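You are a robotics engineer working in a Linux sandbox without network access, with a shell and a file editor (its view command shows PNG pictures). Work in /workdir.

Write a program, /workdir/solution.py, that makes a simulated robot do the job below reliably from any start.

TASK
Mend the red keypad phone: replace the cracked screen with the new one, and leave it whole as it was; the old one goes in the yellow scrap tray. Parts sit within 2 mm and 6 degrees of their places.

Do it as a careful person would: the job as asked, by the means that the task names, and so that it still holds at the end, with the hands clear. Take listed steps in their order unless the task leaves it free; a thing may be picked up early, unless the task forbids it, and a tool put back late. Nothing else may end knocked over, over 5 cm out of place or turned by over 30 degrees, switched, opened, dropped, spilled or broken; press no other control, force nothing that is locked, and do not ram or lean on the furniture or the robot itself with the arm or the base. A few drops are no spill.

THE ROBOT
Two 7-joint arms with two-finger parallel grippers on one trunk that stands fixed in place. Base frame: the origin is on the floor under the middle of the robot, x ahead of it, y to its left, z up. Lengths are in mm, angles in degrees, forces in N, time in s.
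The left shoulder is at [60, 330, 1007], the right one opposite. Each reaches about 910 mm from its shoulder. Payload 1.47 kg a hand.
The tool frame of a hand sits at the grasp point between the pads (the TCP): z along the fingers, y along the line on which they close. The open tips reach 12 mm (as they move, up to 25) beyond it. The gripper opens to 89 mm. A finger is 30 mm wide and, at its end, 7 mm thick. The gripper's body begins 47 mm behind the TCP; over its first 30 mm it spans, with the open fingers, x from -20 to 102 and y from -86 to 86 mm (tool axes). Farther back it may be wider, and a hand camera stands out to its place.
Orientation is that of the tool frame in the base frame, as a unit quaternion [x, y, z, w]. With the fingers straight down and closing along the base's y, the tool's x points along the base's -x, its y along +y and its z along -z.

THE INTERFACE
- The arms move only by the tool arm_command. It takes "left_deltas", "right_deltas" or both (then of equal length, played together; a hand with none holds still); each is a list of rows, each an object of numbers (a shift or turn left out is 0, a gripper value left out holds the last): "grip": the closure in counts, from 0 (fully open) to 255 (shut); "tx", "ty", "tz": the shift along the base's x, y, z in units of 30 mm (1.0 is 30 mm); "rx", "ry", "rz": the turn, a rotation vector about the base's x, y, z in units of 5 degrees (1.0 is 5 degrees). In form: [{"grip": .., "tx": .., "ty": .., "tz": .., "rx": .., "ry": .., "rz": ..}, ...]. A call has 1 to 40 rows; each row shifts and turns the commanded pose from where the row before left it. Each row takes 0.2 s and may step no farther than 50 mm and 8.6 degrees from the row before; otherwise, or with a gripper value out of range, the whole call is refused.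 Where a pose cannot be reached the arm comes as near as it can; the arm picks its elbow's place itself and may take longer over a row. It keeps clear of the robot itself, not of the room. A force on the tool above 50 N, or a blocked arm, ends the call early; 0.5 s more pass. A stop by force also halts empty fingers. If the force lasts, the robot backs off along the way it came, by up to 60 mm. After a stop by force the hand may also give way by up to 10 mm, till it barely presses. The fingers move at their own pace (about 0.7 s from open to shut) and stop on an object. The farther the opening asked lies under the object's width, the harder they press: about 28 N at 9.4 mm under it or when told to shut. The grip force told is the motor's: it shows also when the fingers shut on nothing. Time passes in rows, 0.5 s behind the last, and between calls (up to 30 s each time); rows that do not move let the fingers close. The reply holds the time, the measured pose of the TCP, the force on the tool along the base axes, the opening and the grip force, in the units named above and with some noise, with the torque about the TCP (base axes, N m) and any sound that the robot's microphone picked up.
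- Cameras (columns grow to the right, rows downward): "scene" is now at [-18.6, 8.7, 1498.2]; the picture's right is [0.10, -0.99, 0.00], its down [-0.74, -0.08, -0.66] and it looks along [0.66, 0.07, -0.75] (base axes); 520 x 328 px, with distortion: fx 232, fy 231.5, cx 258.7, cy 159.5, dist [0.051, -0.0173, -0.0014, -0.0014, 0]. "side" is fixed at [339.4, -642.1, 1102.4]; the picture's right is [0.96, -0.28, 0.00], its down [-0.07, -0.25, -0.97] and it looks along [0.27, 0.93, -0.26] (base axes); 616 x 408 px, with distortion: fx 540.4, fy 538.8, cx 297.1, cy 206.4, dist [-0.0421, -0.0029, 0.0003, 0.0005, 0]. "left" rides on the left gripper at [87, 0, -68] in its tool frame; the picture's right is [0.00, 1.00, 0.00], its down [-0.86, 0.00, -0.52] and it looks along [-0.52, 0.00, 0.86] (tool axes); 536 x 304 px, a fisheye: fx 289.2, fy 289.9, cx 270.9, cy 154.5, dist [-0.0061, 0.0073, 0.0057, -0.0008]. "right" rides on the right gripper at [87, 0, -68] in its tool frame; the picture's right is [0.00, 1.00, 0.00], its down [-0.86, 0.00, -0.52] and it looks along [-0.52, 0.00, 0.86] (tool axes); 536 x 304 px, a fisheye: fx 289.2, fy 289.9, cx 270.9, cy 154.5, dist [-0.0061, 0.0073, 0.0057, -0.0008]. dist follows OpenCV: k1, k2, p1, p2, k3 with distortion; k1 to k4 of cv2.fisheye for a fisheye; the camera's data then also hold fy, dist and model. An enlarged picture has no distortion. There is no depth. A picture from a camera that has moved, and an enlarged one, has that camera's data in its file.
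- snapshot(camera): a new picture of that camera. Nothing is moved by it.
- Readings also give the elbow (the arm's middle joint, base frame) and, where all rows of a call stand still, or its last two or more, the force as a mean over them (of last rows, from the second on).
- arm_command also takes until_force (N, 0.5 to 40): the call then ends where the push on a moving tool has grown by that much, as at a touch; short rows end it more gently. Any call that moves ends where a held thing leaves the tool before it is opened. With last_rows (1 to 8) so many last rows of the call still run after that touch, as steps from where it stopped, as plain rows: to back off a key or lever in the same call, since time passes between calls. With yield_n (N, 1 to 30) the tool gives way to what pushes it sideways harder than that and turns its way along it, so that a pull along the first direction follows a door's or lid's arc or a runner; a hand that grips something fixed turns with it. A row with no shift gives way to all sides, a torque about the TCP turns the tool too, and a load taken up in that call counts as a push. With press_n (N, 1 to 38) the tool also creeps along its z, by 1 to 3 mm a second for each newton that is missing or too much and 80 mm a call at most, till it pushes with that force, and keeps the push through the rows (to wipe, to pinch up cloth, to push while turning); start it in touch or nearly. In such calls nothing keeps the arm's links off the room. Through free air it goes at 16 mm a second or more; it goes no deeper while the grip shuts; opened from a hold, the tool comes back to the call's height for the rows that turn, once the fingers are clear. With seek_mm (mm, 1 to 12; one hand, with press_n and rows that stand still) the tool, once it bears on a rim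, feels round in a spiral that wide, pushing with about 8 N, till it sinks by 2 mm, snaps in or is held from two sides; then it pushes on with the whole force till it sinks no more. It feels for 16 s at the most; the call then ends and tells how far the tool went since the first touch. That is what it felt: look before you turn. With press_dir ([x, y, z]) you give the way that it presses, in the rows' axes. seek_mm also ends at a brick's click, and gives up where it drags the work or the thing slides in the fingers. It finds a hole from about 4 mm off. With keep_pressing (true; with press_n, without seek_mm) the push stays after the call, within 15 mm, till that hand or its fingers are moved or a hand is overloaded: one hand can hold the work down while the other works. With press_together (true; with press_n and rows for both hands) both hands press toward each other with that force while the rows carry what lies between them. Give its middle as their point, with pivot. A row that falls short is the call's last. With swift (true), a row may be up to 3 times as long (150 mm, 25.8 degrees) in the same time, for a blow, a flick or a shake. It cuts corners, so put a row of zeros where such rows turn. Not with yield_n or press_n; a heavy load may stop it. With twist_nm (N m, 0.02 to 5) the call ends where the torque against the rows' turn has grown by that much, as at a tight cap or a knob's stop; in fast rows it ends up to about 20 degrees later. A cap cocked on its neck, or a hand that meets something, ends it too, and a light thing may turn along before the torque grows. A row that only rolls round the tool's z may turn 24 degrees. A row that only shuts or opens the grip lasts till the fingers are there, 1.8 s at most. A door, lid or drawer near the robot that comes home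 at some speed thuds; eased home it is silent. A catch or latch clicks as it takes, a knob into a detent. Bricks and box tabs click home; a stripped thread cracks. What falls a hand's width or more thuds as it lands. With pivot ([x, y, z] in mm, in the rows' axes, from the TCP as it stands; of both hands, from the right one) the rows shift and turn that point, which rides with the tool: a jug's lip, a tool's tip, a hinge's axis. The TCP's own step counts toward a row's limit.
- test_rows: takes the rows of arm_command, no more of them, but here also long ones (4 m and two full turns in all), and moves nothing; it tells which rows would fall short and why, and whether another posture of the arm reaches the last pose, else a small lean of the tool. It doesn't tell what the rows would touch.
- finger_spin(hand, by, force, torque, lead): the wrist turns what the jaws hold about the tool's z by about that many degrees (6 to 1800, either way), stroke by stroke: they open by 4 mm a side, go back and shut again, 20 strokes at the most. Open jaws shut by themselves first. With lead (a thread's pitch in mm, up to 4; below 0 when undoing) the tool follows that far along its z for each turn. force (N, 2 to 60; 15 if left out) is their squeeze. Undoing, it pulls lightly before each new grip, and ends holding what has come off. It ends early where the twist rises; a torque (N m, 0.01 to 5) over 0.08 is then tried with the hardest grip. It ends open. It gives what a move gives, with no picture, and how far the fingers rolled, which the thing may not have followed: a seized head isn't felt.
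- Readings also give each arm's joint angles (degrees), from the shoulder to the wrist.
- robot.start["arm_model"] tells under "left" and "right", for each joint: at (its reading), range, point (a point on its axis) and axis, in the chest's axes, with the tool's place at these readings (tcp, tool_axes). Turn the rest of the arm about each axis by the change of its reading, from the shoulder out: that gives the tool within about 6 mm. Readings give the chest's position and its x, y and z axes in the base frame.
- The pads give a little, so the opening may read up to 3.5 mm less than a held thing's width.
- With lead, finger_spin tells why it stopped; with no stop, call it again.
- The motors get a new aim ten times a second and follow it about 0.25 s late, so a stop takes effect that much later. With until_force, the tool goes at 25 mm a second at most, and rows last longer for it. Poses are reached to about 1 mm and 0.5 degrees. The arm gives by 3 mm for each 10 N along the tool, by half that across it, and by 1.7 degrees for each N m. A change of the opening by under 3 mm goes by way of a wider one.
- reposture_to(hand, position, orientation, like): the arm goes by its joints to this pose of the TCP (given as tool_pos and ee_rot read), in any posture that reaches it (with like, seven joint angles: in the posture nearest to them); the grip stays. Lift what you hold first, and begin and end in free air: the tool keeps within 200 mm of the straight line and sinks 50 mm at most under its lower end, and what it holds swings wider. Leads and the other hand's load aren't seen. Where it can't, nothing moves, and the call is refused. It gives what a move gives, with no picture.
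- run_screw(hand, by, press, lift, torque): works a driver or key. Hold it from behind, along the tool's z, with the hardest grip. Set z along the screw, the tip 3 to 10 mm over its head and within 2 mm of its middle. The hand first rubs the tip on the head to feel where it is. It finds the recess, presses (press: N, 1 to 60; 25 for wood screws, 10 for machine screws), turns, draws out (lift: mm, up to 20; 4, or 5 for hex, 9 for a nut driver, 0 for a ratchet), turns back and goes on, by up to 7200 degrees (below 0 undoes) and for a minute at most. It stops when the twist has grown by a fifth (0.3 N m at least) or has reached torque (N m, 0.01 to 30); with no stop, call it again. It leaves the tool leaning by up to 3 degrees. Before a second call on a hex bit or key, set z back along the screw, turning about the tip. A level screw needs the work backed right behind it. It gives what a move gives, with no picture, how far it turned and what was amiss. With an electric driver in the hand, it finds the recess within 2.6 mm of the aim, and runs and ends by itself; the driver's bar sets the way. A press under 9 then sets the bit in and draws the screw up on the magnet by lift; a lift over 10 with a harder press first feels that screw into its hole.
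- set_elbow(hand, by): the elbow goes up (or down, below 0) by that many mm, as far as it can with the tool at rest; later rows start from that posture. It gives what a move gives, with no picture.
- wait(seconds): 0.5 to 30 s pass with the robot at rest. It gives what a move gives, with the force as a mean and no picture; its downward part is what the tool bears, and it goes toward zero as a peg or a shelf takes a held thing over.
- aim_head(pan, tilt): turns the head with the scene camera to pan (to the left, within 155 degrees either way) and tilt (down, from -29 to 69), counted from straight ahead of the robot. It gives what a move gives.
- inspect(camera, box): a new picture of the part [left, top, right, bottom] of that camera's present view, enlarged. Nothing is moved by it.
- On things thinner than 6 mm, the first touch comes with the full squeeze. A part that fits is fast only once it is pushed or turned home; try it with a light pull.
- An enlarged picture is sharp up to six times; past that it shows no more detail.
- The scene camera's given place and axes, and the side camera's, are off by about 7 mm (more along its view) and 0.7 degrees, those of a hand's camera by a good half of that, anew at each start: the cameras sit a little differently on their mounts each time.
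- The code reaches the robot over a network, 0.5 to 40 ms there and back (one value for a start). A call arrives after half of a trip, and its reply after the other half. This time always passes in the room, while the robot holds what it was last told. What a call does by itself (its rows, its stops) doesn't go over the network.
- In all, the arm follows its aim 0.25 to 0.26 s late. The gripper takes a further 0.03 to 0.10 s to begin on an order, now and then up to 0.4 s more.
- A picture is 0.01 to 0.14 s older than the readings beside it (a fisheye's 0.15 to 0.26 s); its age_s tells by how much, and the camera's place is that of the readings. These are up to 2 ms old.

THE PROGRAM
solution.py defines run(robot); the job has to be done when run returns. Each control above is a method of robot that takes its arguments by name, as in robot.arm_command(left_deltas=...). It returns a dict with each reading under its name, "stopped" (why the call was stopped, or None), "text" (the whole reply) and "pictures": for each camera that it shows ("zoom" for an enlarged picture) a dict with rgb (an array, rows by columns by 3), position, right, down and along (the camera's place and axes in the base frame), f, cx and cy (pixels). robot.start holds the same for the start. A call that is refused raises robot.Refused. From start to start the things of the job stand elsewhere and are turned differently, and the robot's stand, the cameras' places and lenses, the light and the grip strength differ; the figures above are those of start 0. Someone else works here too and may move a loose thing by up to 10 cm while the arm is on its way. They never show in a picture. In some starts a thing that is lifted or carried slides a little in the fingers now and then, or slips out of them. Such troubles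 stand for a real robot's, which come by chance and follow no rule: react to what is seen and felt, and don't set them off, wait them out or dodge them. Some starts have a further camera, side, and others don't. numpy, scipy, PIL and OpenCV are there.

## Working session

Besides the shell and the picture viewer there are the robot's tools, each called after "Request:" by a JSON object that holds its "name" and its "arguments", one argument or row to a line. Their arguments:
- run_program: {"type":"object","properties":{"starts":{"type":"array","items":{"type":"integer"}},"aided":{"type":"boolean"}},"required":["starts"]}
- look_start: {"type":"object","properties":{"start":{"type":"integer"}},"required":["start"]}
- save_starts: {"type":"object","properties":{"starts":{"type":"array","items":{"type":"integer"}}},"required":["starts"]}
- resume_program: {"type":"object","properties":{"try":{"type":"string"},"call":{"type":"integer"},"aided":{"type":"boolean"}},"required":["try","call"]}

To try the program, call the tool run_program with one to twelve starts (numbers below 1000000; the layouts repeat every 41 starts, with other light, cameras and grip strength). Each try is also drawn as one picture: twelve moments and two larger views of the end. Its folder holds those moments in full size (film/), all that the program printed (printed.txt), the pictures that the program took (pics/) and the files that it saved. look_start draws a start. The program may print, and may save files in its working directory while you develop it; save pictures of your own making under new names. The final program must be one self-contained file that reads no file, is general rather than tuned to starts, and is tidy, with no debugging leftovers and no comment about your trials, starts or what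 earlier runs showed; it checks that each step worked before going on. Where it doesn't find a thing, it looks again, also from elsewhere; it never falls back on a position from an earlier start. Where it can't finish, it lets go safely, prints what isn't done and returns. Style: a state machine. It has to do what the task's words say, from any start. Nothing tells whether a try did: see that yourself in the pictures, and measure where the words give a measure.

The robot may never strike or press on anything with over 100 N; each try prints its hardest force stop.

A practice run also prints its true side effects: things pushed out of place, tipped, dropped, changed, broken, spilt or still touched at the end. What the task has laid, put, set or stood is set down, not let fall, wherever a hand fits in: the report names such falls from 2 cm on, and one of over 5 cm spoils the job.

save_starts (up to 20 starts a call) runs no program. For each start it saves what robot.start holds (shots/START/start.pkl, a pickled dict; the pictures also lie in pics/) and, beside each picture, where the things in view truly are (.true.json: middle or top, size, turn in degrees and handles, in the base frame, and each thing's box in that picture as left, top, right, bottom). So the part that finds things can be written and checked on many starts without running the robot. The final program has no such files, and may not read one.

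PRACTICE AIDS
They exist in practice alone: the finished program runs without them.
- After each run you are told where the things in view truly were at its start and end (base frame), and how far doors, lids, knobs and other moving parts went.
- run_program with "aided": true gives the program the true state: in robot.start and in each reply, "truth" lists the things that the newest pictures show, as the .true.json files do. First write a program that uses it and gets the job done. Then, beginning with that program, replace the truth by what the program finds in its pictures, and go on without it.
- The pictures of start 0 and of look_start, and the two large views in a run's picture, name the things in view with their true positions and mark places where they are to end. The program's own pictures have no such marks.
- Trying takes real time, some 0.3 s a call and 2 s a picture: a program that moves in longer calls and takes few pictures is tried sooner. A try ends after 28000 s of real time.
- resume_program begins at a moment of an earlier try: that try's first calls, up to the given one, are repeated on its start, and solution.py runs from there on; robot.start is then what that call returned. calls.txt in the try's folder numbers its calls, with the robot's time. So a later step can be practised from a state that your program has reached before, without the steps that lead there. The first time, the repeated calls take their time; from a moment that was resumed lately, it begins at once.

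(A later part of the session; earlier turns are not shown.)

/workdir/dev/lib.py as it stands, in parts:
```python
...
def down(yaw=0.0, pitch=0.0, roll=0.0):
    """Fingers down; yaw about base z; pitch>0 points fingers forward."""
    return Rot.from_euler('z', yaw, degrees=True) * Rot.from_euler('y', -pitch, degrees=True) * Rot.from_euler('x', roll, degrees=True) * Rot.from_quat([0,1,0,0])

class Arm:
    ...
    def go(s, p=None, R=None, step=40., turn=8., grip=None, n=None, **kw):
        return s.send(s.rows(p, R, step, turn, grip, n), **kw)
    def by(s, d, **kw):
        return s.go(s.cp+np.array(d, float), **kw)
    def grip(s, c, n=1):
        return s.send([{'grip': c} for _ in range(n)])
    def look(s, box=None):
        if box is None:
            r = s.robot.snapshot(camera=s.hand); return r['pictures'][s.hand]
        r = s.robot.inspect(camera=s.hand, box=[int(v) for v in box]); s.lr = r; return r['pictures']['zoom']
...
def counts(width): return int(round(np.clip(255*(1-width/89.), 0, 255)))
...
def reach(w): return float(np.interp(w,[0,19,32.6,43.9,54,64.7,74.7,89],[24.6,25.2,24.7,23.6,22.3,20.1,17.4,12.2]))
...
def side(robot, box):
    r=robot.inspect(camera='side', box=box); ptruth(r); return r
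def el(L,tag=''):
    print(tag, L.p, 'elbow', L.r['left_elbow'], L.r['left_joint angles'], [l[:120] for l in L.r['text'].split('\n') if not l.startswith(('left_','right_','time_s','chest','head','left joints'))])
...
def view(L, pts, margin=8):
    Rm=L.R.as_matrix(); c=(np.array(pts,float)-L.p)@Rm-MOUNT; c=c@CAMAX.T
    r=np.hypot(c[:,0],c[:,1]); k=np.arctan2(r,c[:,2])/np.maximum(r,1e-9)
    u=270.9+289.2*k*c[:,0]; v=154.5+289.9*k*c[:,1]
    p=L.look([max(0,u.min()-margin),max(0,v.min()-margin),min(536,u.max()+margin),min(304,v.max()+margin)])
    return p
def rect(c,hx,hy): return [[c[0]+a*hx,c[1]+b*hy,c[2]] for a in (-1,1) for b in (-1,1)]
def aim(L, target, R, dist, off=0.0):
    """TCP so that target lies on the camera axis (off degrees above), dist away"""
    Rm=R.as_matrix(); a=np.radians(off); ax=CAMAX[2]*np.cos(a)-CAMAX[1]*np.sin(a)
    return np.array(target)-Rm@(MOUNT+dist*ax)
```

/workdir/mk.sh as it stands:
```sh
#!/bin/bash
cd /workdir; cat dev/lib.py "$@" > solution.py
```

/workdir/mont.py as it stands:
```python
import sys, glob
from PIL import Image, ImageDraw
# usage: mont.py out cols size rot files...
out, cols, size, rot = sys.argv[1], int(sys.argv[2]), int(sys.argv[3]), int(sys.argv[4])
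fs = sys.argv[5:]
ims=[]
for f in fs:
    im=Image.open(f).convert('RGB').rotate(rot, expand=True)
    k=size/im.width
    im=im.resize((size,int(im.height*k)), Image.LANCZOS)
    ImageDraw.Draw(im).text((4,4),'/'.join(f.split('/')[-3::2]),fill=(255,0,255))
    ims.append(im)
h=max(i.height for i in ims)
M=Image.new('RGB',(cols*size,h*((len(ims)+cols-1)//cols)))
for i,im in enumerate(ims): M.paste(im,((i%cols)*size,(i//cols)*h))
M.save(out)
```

```bash
cd /workdir && ls runs/014_start0/pics runs/012_start0/pics; cat runs/014_start0/printed.txt | cut -c1-220 | tail -40
```

```text
runs/012_start0/pics:
094_zoom.json
094_zoom.png
102_zoom.json
102_zoom.png
103_zoom.json
103_zoom.png
112_zoom.json
112_zoom.png
113_zoom.json
113_zoom.png
115_zoom.json
115_zoom.png
117_zoom.json
117_zoom.png
119_zoom.json
119_zoom.png
122_zoom.json
122_zoom.png

runs/014_start0/pics:
128_zoom.json
128_zoom.png
129_zoom.json
129_zoom.png
151_zoom.json
151_zoom.png
152_zoom.json
152_zoom.png
 t=106.2 l p [721.7 162.1 809.5] cmd [722.7 160.  810. ] eul [-89.6   -0.24   0.08] F [-0.1 -0.6  0.3] T [ 0.02 -0.05  0.  ] w 48.6 gf 0.0 
 [721.7 162.1 809.5] elbow [303.5, 204.3, 1126.4] [33.4, 58.3, -34.8, 62.5, 31.8, 67.8, 90.6] []
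 t=110.1 l p [723.1 160.4 784.6] cmd [723.1 160.4 784.6] eul [-89.84  -0.24   0.24] F [-0.9  1.2  1.8] T [0.04 0.   0.  ] w 48.6 gf 0.0 ["stopped in row 12 (left hand): the force on the tool changed by as much as was ask
   dy 0 0.4000000000000057 tip z 761.6049504950495
   T new screen [560.0, -54.0, 749.0] [36.0, 44.0, 5.0] -73.0 17 [740.0, 758.0]
   T green keypad board [715.0, 351.0, 743.0] [44.0, 110.0, 5.0] -90.0 0 [740.0, 745.0]
   T small white battery [590.0, 345.0, 743.0] [34.0, 52.0, 6.0] -90.0 0 [740.0, 746.0]
   T red front shell [700.0, 160.0, 760.0] [54.0, 120.0, 11.0] -90.0 0 [754.0, 766.0]
   T black inner frame [575.0, 264.0, 748.0] [54.0, 120.0, 16.0] -90.0 0 [740.0, 756.0]
   T red battery cover [715.0, 265.0, 749.0] [59.0, 125.0, 19.0] -90.0 0 [740.0, 759.0]
   T cracked screen [722.0, 160.0, 758.0] [36.0, 44.0, 5.0] -90.0 0 [756.0, 761.0]
 t=113.8 l p [723.  161.  784.7] cmd [723.  161.  784.7] eul [-89.84  -0.24   0.24] F [-1.  -0.4  1. ] T [ 0.04 -0.03  0.04] w 48.6 gf 0.0 ["stopped in row 12 (left hand): the force on the tool changed by as much as was 
   dy 0.7 1.0 tip z 761.7049504950495
 t=117.5 l p [722.1 159.1 784.6] cmd [722.1 159.1 784.6] eul [-89.84  -0.32   0.16] F [1.1 0.6 1.3] T [-0.03 -0.05  0.02] w 49.1 gf 0.7 ["stopped in row 11 (left hand): the force on the tool changed by as much as was ask
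   dy -0.7 -0.9000000000000057 tip z 761.6693069306931
 t=121.1 l p [722.7 161.4 784.6] cmd [722.7 161.4 784.6] eul [-89.84  -0.24   0.08] F [-0.9 -0.1  1.1] T [0.04 0.02 0.03] w 49.1 gf 0.1 ["stopped in row 11 (left hand): the force on the tool changed by as much as was ask
   dy 1.5 1.4000000000000057 tip z 761.6693069306931
 t=124.5 l p [722.6 158.1 784.7] cmd [722.6 158.1 784.7] eul [-89.84  -0.32   0.16] F [-0.7 -0.2  0.9] T [ 0.01 -0.03 -0.03] w 49.1 gf 0.1 ["stopped in row 11 (left hand): the force on the tool changed by as much as was 
   dy -1.5 -1.9000000000000057 tip z 761.7693069306931
 t=128.2 l p [723.  160.5 784.8] cmd [723.  160.5 784.8] eul [-89.84  -0.24   0.24] F [-0.8 -0.1  0.7] T [ 0.01 -0.07  0.03] w 49.1 gf 0.2 ["stopped in row 12 (left hand): the force on the tool changed by as much as was 
 t=128.9 l p [721.9 160.4 784.6] cmd [723.  160.5 785.6] eul [-89.84  -0.24   0.24] F [0.6 0.4 0.1] T [ 0.03 -0.04  0.01] w 49.1 gf 0.1 
 t=129.9 l p [722.2 160.4 785.6] cmd [723.  160.5 785.6] eul [-89.84  -0.24   0.08] F [-0.6 -0.1  1.1] T [ 0.02 -0.03 -0.01] w 36.1 gf 0.0 
 t=130.6 l p [722.3 160.6 786. ] cmd [723.  160.5 787.1] eul [-89.84  -0.24   0.08] F [-1.  -0.3  0.2] T [0.   0.01 0.03] w 36.1 gf 0.2 
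 t=131.3 l p [722.1 160.6 787.8] cmd [723.  160.5 788.6] eul [-89.84  -0.24   0.08] F [ 0.  -0.6  0.8] T [ 0.02 -0.01 -0.01] w 36.1 gf 0.1 
 t=132.0 l p [722.  160.6 789.1] cmd [723.  160.5 790.1] eul [-89.84  -0.24   0.08] F [ 0.8 -0.1  0.5] T [ 0.03 -0.01  0.03] w 36.1 gf 0.1 
 t=132.9 l p [722.1 160.6 791.5] cmd [723.  160.5 791.6] eul [-89.84  -0.24   0.24] F [-0.7 -0.2  0.2] T [ 0.01 -0.03  0.01] w 36.1 gf 0.0 
 t=133.6 l p [722.1 159.3 792.4] cmd [723.  160.5 793.1] eul [-89.84  -0.24   0.24] F [-1.2  0.5 -0.3] T [0.03 0.03 0.02] w 36.1 gf 0.2 
 t=134.7 l p [722.6 160.7 807.4] cmd [723.  160.5 808.1] eul [-89.84  -0.24   0.24] F [0.2 0.3 0.2] T [-0.03 -0.02 -0.02] w 36.1 gf 0.1 
   T new screen [560.0, -54.0, 749.0] [36.0, 44.0, 5.0] -73.0 17 [740.0, 758.0]
   T green keypad board [715.0, 351.0, 743.0] [44.0, 110.0, 5.0] -90.0 0 [740.0, 745.0]
   T small white battery [590.0, 345.0, 743.0] [34.0, 52.0, 6.0] -90.0 0 [740.0, 746.0]
   T red front shell [700.0, 160.0, 760.0] [54.0, 120.0, 11.0] -90.0 0 [754.0, 766.0]
   T black inner frame [575.0, 264.0, 748.0] [54.0, 120.0, 16.0] -90.0 0 [740.0, 756.0]
   T red battery cover [715.0, 265.0, 749.0] [59.0, 125.0, 19.0] -90.0 0 [740.0, 759.0]
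   T cracked screen [723.0, 160.0, 759.0] [36.0, 44.0, 5.0] -90.0 0 [756.0, 761.0]
```

View /workdir/runs/014_start0/film.png

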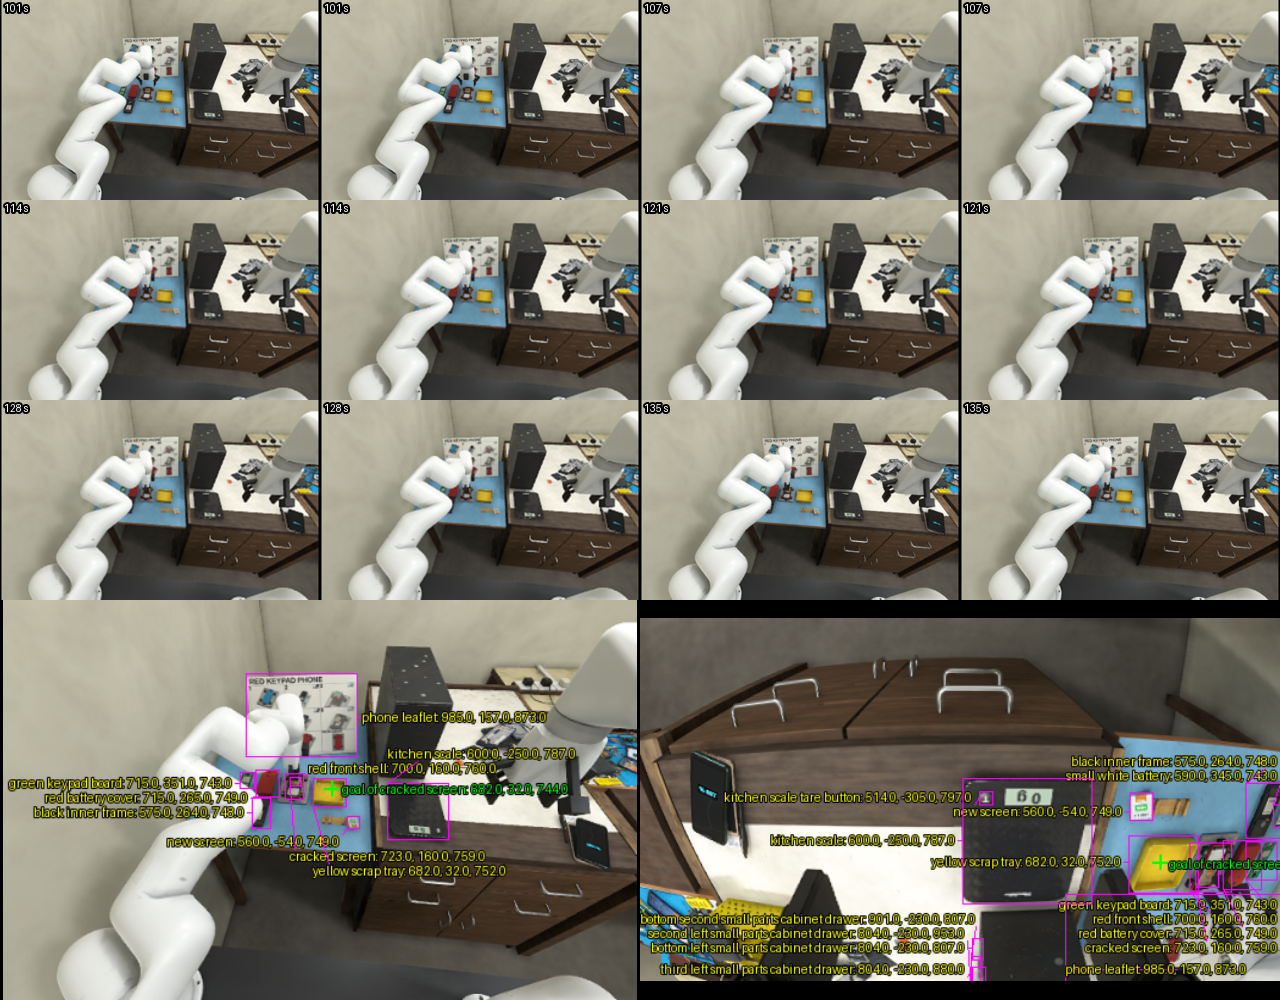

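```bash
cd /workdir && python3 mont.py pics/m.png 3 536 0 runs/014_start0/pics/128_zoom.png runs/014_start0/pics/129_zoom.png runs/014_start0/pics/152_zoom.png runs/012_start0/pics/102_zoom.png runs/012_start0/pics/103_zoom.png runs/012_start0/pics/112_zoom.png; ls runs/013_start0/pics
```

```text
127_zoom.json
127_zoom.png
128_zoom.json
128_zoom.png
131_zoom.json
131_zoom.png
132_zoom.json
132_zoom.png
136_zoom.json
136_zoom.png
137_zoom.json
137_zoom.png
140_zoom.json
140_zoom.png
141_zoom.json
141_zoom.png
145_zoom.json
145_zoom.png
146_zoom.json
146_zoom.png
149_zoom.json
149_zoom.png
150_zoom.json
150_zoom.png
154_zoom.json
154_zoom.png
155_zoom.json
155_zoom.png
158_zoom.json
158_zoom.png
159_zoom.json
159_zoom.png
162_zoom.json
162_zoom.png
163_zoom.json
163_zoom.png
167_zoom.json
167_zoom.png
168_zoom.json
168_zoom.png
171_zoom.json
171_zoom.png
172_zoom.json
172_zoom.png
175_zoom.json
175_zoom.png
176_zoom.json
176_zoom.png
180_zoom.json
180_zoom.png
181_zoom.json
181_zoom.png
```

View /workdir/pics/m.png

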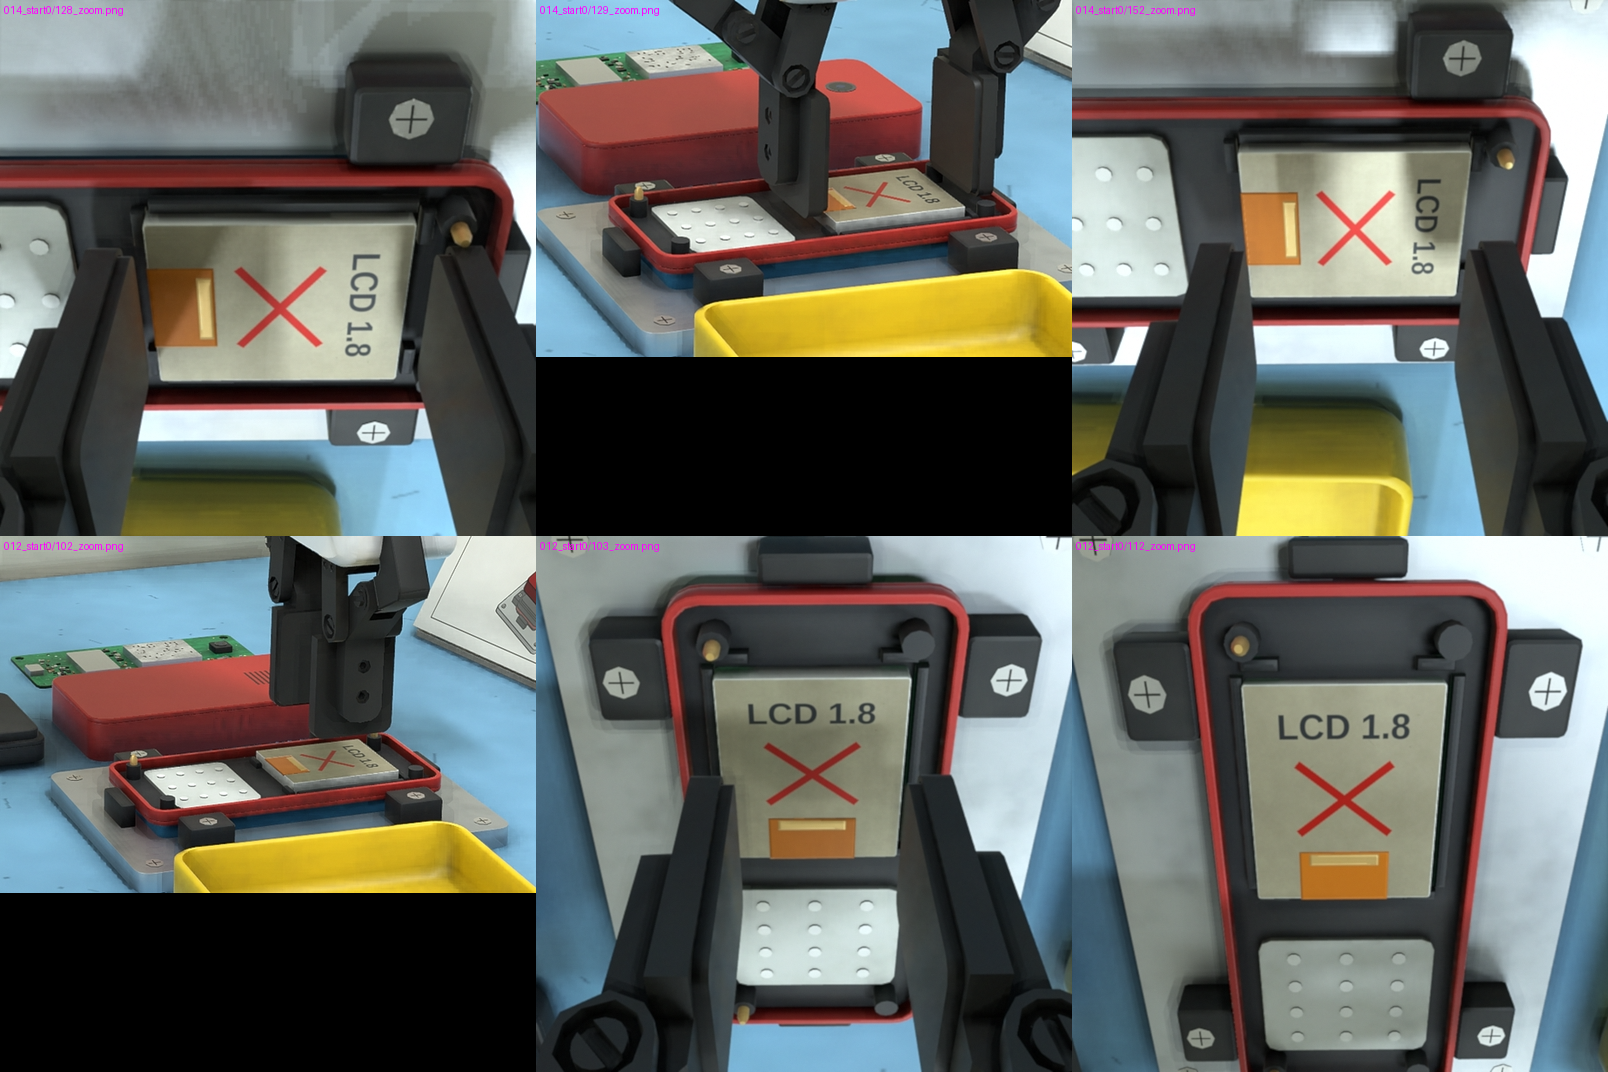

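```bash
cd /workdir && cat > dev/e1.py <<'EOF'
def run(robot):
    P = np.array([699.7,160,0.])
    L = Arm(robot,'left')
    R=down(270,15)
    def tcp(c,w): return np.array(c,float)-R.apply([15,0,reach(w)])
    def corner(): return L.p+L.R.apply([15,0,reach(L.w)])-P
    L.go(tcp(P+[23,8,790],50),R,grip=counts(50)); el(L)
    L.go(tcp(P+[23,8,765],50),step=10)
    L.by([0,0,-12], step=1, until_force=3); print('corner',corner())
    L.by([0,0,1.5]); print('corner',corner())
    L.look([170,90,370,290]); side(robot,[325,230,415,295])
    L.grip(counts(36),1); print('corner',corner())
    L.look([170,90,370,290])
    for i in range(2): L.by([0,0,3])
    L.by([0,0,15], step=5)
    side(robot,[325,215,415,295])
    L.look([170,90,370,290])
    # put it back
    L.by([0,0,-14], step=5)
    L.by([0,0,-12], step=1, until_force=3); print('corner',corner())
    L.grip(counts(50),1)
    L.by([0,0,20], step=5)
    side(robot,[325,215,415,295])
    L.look([170,90,370,290])
EOF
./mk.sh dev/e1.py
```

```text
(no output)
```

Request:
{"name": "resume_program", "arguments": {
  "try": "012_start0",
  "call": 101,
  "aided": true
}}

```text
start 0: the program ran to its end; ended at 121 s after 19 calls; force stops 0; side effects: none; picture: runs/015_start0/film.png
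truly, at the start (base frame, mm): new screen middle [560.0, -54.0, 749.0], turned -73.0 degrees; red front shell middle [700.0, 160.0, 760.0], turned -90.0 degrees; red battery cover middle [700.0, 160.0, 768.0], turned -90.0 degrees; yellow scrap tray top [681.0, 33.0, 744.0], turned 88.0 degrees; kitchen scale middle [600.0, -250.0, 787.0], turned -90.0 degrees; kitchen scale tare button middle [514.0, -305.0, 797.0], slid to -0.0 (shut 0.0, open 2.0); yellow scrap tray middle [681.0, 33.0, 752.0], turned 88.0 degrees
truly, at the end (base frame, mm): new screen middle [560.0, -54.0, 749.0], turned -73.0 degrees; green keypad board middle [715.0, 351.0, 743.0], turned -90.0 degrees; small white battery middle [590.0, 345.0, 743.0], turned -90.0 degrees; red front shell middle [700.0, 160.0, 760.0], turned -90.0 degrees; black inner frame middle [575.0, 264.0, 748.0], turned -90.0 degrees; red battery cover middle [715.0, 265.0, 749.0], turned -90.0 degrees; cracked screen middle [723.0, 161.0, 759.0], turned -90.0 degrees; yellow scrap tray top [682.0, 32.0, 744.0], turned 88.0 degrees; yellow scrap tray middle [682.0, 32.0, 752.0], turned 88.0 degrees; phone leaflet middle [985.0, 157.0, 873.0], turned -80.0 degrees; kitchen scale tare button middle [514.0, -305.0, 797.0], slid to -0.0 (shut 0.0, open 2.0); kitchen scale middle [600.0, -250.0, 787.0], turned -90.0 degrees; bottom left small parts cabinet drawer middle [804.0, -230.0, 807.0], slid to 0.0 (shut 0.0, open 125.0); third left small parts cabinet drawer middle [804.0, -230.0, 880.0], slid to 0.0 (shut 0.0, open 125.0); second left small parts cabinet drawer middle [804.0, -230.0, 953.0], slid to 0.0 (shut 0.0, open 125.0); bottom second small parts cabinet drawer middle [901.0, -230.0, 807.0], slid to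 0.0 (shut 0.0, open 125.0)
truly, parts that move: kitchen scale tare button slides from 0 (shut) to 2 (open) mm: -0 at the start, -0 to -0 on the way, -0 at the end; bottom left small parts cabinet drawer slides from 0 (shut) to 125 (open) mm: 0 at the start, 0 to 0 on the way, 0 at the end; third left small parts cabinet drawer slides from 0 (shut) to 125 (open) mm: 0 at the start, 0 to 0 on the way, 0 at the end; second left small parts cabinet drawer slides from 0 (shut) to 125 (open) mm: 0 at the start, 0 to 0 on the way, 0 at the end; bottom second small parts cabinet drawer slides from 0 (shut) to 125 (open) mm: 0 at the start, 0 to 0 on the way, 0 at the end
22.9 158.9 783.4] eul [-90.01 -14.87   0.08] F [-0.3  0.9  0.7] T [-0.01  0.   -0.01] w 44.2 gf 19.6 
corner [ 22.84   7.45 756.48]
 t=113.0 l p [722.4 159.2 786.2] cmd [722.9 158.9 786.4] eul [-90.01 -14.87   0.08] F [ 0.  -0.5 -0.5] T [ 0.    0.03 -0.02] w 44.2 gf 19.7 
 t=113.7 l p [722.6 159.3 789.3] cmd [722.9 158.9 789.4] eul [-90.01 -14.87   0.08] F [ 0.4  0.4 -0.9] T [-0.01  0.01 -0.02] w 44.2 gf 20.1 
 t=114.8 l p [723.2 158.6 805.2] cmd [722.9 158.9 804.4] eul [-89.84 -14.87   0.06] F [-0.2 -0.2 -0.5] T [ 0.01 -0.01  0.01] w 44.2 gf 20.3 
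   T new screen [560.0, -54.0, 749.0] [36.0, 44.0, 5.0] -73.0 17 [740.0, 758.0]
   T green keypad board [715.0, 351.0, 743.0] [44.0, 110.0, 5.0] -90.0 0 [740.0, 745.0]
   T small white battery [590.0, 345.0, 743.0] [34.0, 52.0, 6.0] -90.0 0 [740.0, 746.0]
   T red front shell [700.0, 160.0, 760.0] [54.0, 120.0, 11.0] -90.0 0 [754.0, 766.0]
   T black inner frame [575.0, 264.0, 748.0] [54.0, 120.0, 16.0] -90.0 0 [740.0, 756.0]
   T red battery cover [715.0, 265.0, 749.0] [59.0, 125.0, 19.0] -90.0 0 [740.0, 759.0]
   T cracked screen [723.0, 160.0, 781.0] [36.0, 44.0, 5.0] -90.0 0 [778.0, 783.0]
 t=116.2 l p [722.1 159.9 791.1] cmd [722.9 158.9 790.4] eul [-90.01 -14.87   0.08] F [ 0.5 -0.6 -1.2] T [-0.01  0.02 -0.03] w 44.2 gf 19.8 
 t=118.9 l p [723.  159.1 783. ] cmd [723.  159.1 783. ] eul [-90.   -14.79   0.  ] F [0.1 0.5 0.9] T [ 0.01  0.02 -0.03] w 44.2 gf 19.8 ["stopped in row 11 (left hand): the force on the tool changed by as much as was asked; the commanded pose now lies on the row's line, as far along as t"]
corner [ 23.3    7.59 756.39]
 t=119.8 l p [723.  159.1 782.9] cmd [723.  159.1 783. ] eul [-90.   -14.79   0.  ] F [ 0.1  0.4 -0.4] T [-0.01  0.02  0.01] w 50.2 gf 0.1 
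 t=121.2 l p [722.9 159.4 803.2] cmd [723.  159.1 803. ] eul [-89.84 -14.87   0.06] F [ 0.6 -0.5 -0.3] T [ 0.01 -0.01 -0.02] w 50.2 gf 0.0 
   T new screen [560.0, -54.0, 749.0] [36.0, 44.0, 5.0] -73.0 17 [740.0, 758.0]
   T green keypad board [715.0, 351.0, 743.0] [44.0, 110.0, 5.0] -90.0 0 [740.0, 745.0]
   T small white battery [590.0, 345.0, 743.0] [34.0, 52.0, 6.0] -90.0 0 [740.0, 746.0]
   T red front shell [700.0, 160.0, 760.0] [54.0, 120.0, 11.0] -90.0 0 [754.0, 766.0]
   T black inner frame [575.0, 264.0, 748.0] [54.0, 120.0, 16.0] -90.0 0 [740.0, 756.0]
   T red battery cover [715.0, 265.0, 749.0] [59.0, 125.0, 19.0] -90.0 0 [740.0, 759.0]
   T cracked screen [723.0, 161.0, 759.0] [36.0, 44.0, 5.0] -90.0 0 [756.0, 761.0]
```

```bash
cd /workdir && python3 mont.py pics/m.png 4 450 0 runs/015_start0/pics/*_zoom.png; cut -c1-200 runs/015_start0/printed.txt | grep -v '   T ' | head -14
```

```text
 t=106.2 l p [721.6 160.6 816. ] cmd [722.7  159.42 815.92] eul [-89.67 -14.79  -0.04] F [ 0.1 -0.8  0.6] T [ 0.04 -0.03  0.  ] w 49.8 gf 0.0 
 [721.6 160.6 816. ] elbow [305.5, 233.3, 1146.4] [26.6, 53.6, -27.6, 67.9, 40.8, 65.4, 81.5] []
 t=107.3 l p [721.4 160.6 791.8] cmd [722.7  159.42 790.92] eul [-90.01 -14.87   0.08] F [ 0.1 -0.6 -0.5] T [0.03 0.   0.04] w 49.8 gf 0.1 
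 t=110.5 l p [722.9 158.9 781.9] cmd [722.9 158.9 781.9] eul [-90.01 -14.87   0.08] F [0.  1.  1.4] T [ 0.02  0.04 -0.02] w 49.8 gf 0.3 ["stopped in row 12 (left hand): the force on the tool changed b
corner [ 23.23   7.53 755.97]
 t=111.3 l p [722.5 159.  783. ] cmd [722.9 158.9 783.4] eul [-90.01 -14.87   0.08] F [ 1.   0.3 -0.1] T [0.   0.01 0.02] w 49.8 gf 0.0 
corner [ 22.83   7.63 757.07]
 t=112.3 l p [722.5 159.  783.1] cmd [722.9 158.9 783.4] eul [-90.01 -14.87   0.08] F [-0.3  0.9  0.7] T [-0.01  0.   -0.01] w 44.2 gf 19.6 
corner [ 22.84   7.45 756.48]
 t=113.0 l p [722.4 159.2 786.2] cmd [722.9 158.9 786.4] eul [-90.01 -14.87   0.08] F [ 0.  -0.5 -0.5] T [ 0.    0.03 -0.02] w 44.2 gf 19.7 
 t=113.7 l p [722.6 159.3 789.3] cmd [722.9 158.9 789.4] eul [-90.01 -14.87   0.08] F [ 0.4  0.4 -0.9] T [-0.01  0.01 -0.02] w 44.2 gf 20.1 
 t=114.8 l p [723.2 158.6 805.2] cmd [722.9 158.9 804.4] eul [-89.84 -14.87   0.06] F [-0.2 -0.2 -0.5] T [ 0.01 -0.01  0.01] w 44.2 gf 20.3 
 t=116.2 l p [722.1 159.9 791.1] cmd [722.9 158.9 790.4] eul [-90.01 -14.87   0.08] F [ 0.5 -0.6 -1.2] T [-0.01  0.02 -0.03] w 44.2 gf 19.8 
 t=118.9 l p [723.  159.1 783. ] cmd [723.  159.1 783. ] eul [-90.   -14.79   0.  ] F [0.1 0.5 0.9] T [ 0.01  0.02 -0.03] w 44.2 gf 19.8 ["stopped in row 11 (left hand): the force on the tool changed 
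```

View /workdir/pics/m.png

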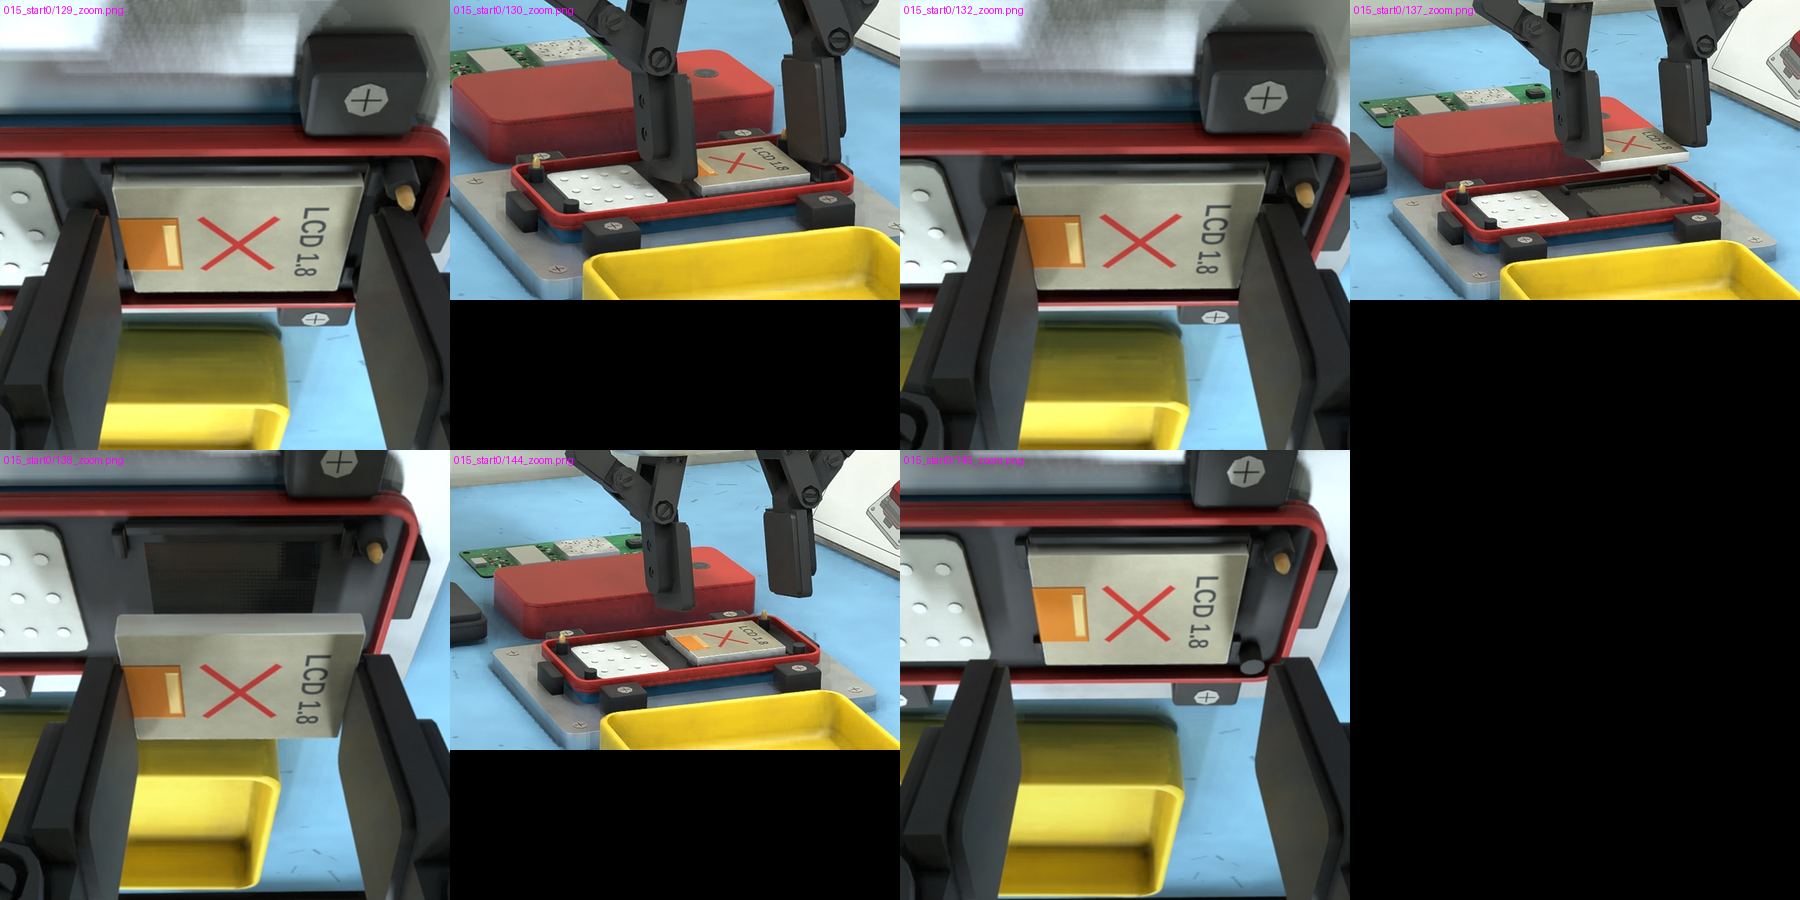

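```bash
cd /workdir && sed -n 125,146p runs/015_start0/calls.txt | tr '\n' ';'; cat > dev/e1.py <<'EOF'
def run(robot):
    P = np.array([699.7,160,0.])
    L = Arm(robot,'left')
    R=down(270,15)
    def tcp(c,w): return np.array(c,float)-R.apply([15,0,reach(w)])
    def corner(): return L.p+L.R.apply([15,0,reach(L.w)])-P
    L.go(tcp([681,33+8,780],44),R); el(L)
    L.go(tcp([681,33+8,750],44),step=10)
    L.by([0,0,-12], step=1, until_force=2.5); print('corner',corner())
    L.by([0,0,1.5]); print('corner',corner())
    L.grip(counts(52),1)
    L.by([0,0,60],step=15)
    L.look([100,20,436,304])
    S=np.array([560,-54,749.])
    for yaw,pitch,d in ((270,0,150),(270,-25,150),(225,-15,150),(180,-15,150)):
        R=down(yaw,pitch); L.go(aim(L,S,R,d+30,10),R); el(L)
        view(L,rect(S,50,50))
    side(robot,[150,250,350,380])
EOF
./mk.sh dev/e1.py
```

```text
(no output)
```

Request:
{"name": "resume_program", "arguments": {
  "try": "015_start0",
  "call": 136,
  "aided": true
}}

```text
refused: call: 1 to 120 in that try
```

```bash
cd /workdir && tail -22 runs/015_start0/calls.txt | tr '\n' ';'
```

```text
99 97.8 s arm_command;100 97.8 s inspect;101 103.3 s arm_command;102 106.2 s arm_command;103 107.3 s arm_command;104 110.5 s arm_command;105 111.3 s arm_command;106 111.3 s inspect;107 111.3 s inspect;108 112.3 s arm_command;109 112.3 s inspect;110 113.0 s arm_command;111 113.7 s arm_command;112 114.8 s arm_command;113 114.9 s inspect;114 114.9 s inspect;115 116.2 s arm_command;116 118.9 s arm_command;117 119.8 s arm_command;118 121.2 s arm_command;119 121.2 s inspect;120 121.2 s inspect;
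```

Request:
{"name": "resume_program", "arguments": {
  "try": "015_start0",
  "call": 112,
  "aided": true
}}

```text
start 0: the program ran to its end; ended at 131 s after 16 calls; force stops 0; side effects: none; picture: runs/016_start0/film.png
truly, at the start (base frame, mm): new screen middle [560.0, -54.0, 749.0], turned -73.0 degrees; red front shell middle [700.0, 160.0, 760.0], turned -90.0 degrees; red battery cover middle [700.0, 160.0, 768.0], turned -90.0 degrees; yellow scrap tray top [681.0, 33.0, 744.0], turned 88.0 degrees; kitchen scale middle [600.0, -250.0, 787.0], turned -90.0 degrees; kitchen scale tare button middle [514.0, -305.0, 797.0], slid to -0.0 (shut 0.0, open 2.0); yellow scrap tray middle [681.0, 33.0, 752.0], turned 88.0 degrees
truly, at the end (base frame, mm): new screen middle [560.0, -54.0, 749.0], turned -73.0 degrees; green keypad board middle [715.0, 351.0, 743.0], turned -90.0 degrees; small white battery middle [590.0, 345.0, 743.0], turned -90.0 degrees; red front shell middle [700.0, 160.0, 760.0], turned -90.0 degrees; black inner frame middle [575.0, 264.0, 748.0], turned -90.0 degrees; red battery cover middle [715.0, 265.0, 749.0], turned -90.0 degrees; cracked screen middle [681.0, 35.0, 746.0], turned -90.0 degrees; yellow scrap tray top [682.0, 32.0, 744.0], turned 88.0 degrees; yellow scrap tray middle [682.0, 32.0, 752.0], turned 88.0 degrees; kitchen scale middle [600.0, -250.0, 787.0], turned -90.0 degrees; kitchen scale tare button middle [514.0, -305.0, 797.0], slid to -0.0 (shut 0.0, open 2.0); top left drawer middle [575.0, -316.0, 649.0], slid to 0.0 (shut 0.0, open 280.0); bottom left small parts cabinet drawer middle [804.0, -230.0, 807.0], slid to 0.0 (shut 0.0, open 125.0); third left small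 parts cabinet drawer middle [804.0, -230.0, 880.0], slid to 0.0 (shut 0.0, open 125.0); second left small parts cabinet drawer middle [804.0, -230.0, 953.0], slid to 0.0 (shut 0.0, open 125.0); bottom second small parts cabinet drawer middle [901.0, -230.0, 807.0], slid to 0.0 (shut 0.0, open 125.0)
truly, parts that move: kitchen scale tare button slides from 0 (shut) to 2 (open) mm: -0 at the start, -0 to -0 on the way, -0 at the end; bottom left small parts cabinet drawer slides from 0 (shut) to 125 (open) mm: 0 at the start, 0 to 0 on the way, 0 at the end; third left small parts cabinet drawer slides from 0 (shut) to 125 (open) mm: 0 at the start, 0 to 0 on the way, 0 at the end; second left small parts cabinet drawer slides from 0 (shut) to 125 (open) mm: 0 at the start, 0 to 0 on the way, 0 at the end; bottom second small parts cabinet drawer slides from 0 (shut) to 125 (open) mm: 0 at the start, 0 to 0 on the way, 0 at the end; top left drawer slides from 0 (shut) to 280 (open) mm: 0 at the start, 0 to 0 on the way, 0 at the end; third second small parts cabinet drawer slides from 0 (shut) to 125 (open) mm: 0 at the start, 0 to 0 on the way, 0 at the end
 [ 0.5  0.4 -0.1] T [0.02 0.01 0.01] w 44.2 gf 19.6 ["stopped in row 9 (left hand): the force on the tool changed by as much as was asked; the commanded pose now lies on the row's line, as far along as th"]
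corner [ -18.7  -118.26  744.54]
 t=120.6 l p [681.   33.4 771.9] cmd [681.   33.4 772.7] eul [-89.83 -15.11  -0.02] F [0.  0.3 0.3] T [ 0.01 -0.03  0.02] w 44.2 gf 20.2 
corner [ -18.73 -118.26  745.24]
 t=121.5 l p [680.9  33.3 772.2] cmd [681.   33.4 772.7] eul [-89.83 -15.11  -0.02] F [-0.3  0.8  0.1] T [-0.01  0.    0.  ] w 51.9 gf 0.1 
 t=122.8 l p [679.5  33.4 833.4] cmd [681.   33.4 832.7] eul [-90.   -15.11   0.  ] F [0.2 0.  0.3] T [ 0.   -0.01  0.  ] w 51.9 gf 0.0 
 t=125.2 l p [562.3 -75.3 849.9] cmd [560.   -76.5  849.01] eul [-89.92   0.08   0.08] F [-0.2  0.3 -0.5] T [ 0.02 -0.03 -0.02] w 51.9 gf 0.1 
 [562.3 -75.3 849.9] elbow [204.7, 133.6, 1183.1] [59.9, 45.2, -30.8, 77.0, 23.7, 64.2, 116.4] []
 t=127.4 l p [ 559.6 -105.8  834.9] cmd [ 559.6 -105.8  834.9] eul [-90.36  18.55  -0.22] F [-0.5 -0.3 -0.5] T [ 0.    0.   -0.02] w 51.9 gf 0.0 ['left hand out of reach, approached as far as the arm can: row 4 (row 4: the arm is stretched; short by 12.0 mm and 6.0 degrees)']
 [ 559.6 -105.8  834.9] elbow [255.6, 109.8, 1057.5] [53.7, 71.5, -31.0, 29.1, 15.2, 95.0, 129.0] ['left hand out of reach, approached as far as the arm can: row 4 (row 4: the arm is stretched; short by 12.0 mm and 6.0 d']
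 t=129.3 l p [526.3 -86.8 838.7] cmd [526.33 -87.67 839.78] eul [-134.62   15.02    0.43] F [-0.5 -1.2  1. ] T [0. 0. 0.] w 51.9 gf 0.1 
 [526.3 -86.8 838.7] elbow [174.9, 134.0, 1199.7] [65.4, 40.4, -25.0, 86.4, 1.0, 55.9, 90.7] []
 t=131.2 l p [512.3 -53.9 839.4] cmd [512.39 -54.   839.78] eul [-179.5   15.4    0.3] F [0.4 0.2 0.7] T [-0.01  0.01  0.  ] w 51.9 gf 0.0 
 [512.3 -53.9 839.4] elbow [161.4, 188.2, 1246.1] [58.0, 26.0, -16.4, 109.6, -6.0, 34.2, 49.0] []
   T new screen [560.0, -54.0, 749.0] [36.0, 44.0, 5.0] -73.0 17 [740.0, 758.0]
   T green keypad board [715.0, 351.0, 743.0] [44.0, 110.0, 5.0] -90.0 0 [740.0, 745.0]
   T small white battery [590.0, 345.0, 743.0] [34.0, 52.0, 6.0] -90.0 0 [740.0, 746.0]
   T red front shell [700.0, 160.0, 760.0] [54.0, 120.0, 11.0] -90.0 0 [754.0, 766.0]
   T black inner frame [575.0, 264.0, 748.0] [54.0, 120.0, 16.0] -90.0 0 [740.0, 756.0]
   T red battery cover [715.0, 265.0, 749.0] [59.0, 125.0, 19.0] -90.0 0 [740.0, 759.0]
   T cracked screen [681.0, 35.0, 746.0] [36.0, 44.0, 5.0] -90.0 0 [744.0, 749.0]
```

```bash
cd /workdir && python3 mont.py pics/m.png 3 536 0 runs/016_start0/pics/*_zoom.png; tail -17 runs/016_start0/calls.txt | tr '\n' ';'
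```

```text
112 115.0 s arm_command;113 116.5 s arm_command;114 117.6 s arm_command;115 119.8 s arm_command;116 120.6 s arm_command;117 121.5 s arm_command;118 122.8 s arm_command;119 122.8 s inspect;120 125.2 s arm_command;121 125.2 s inspect;122 127.4 s arm_command;123 127.4 s inspect;124 129.3 s arm_command;125 129.3 s inspect;126 131.2 s arm_command;127 131.2 s inspect;128 131.2 s inspect;
```

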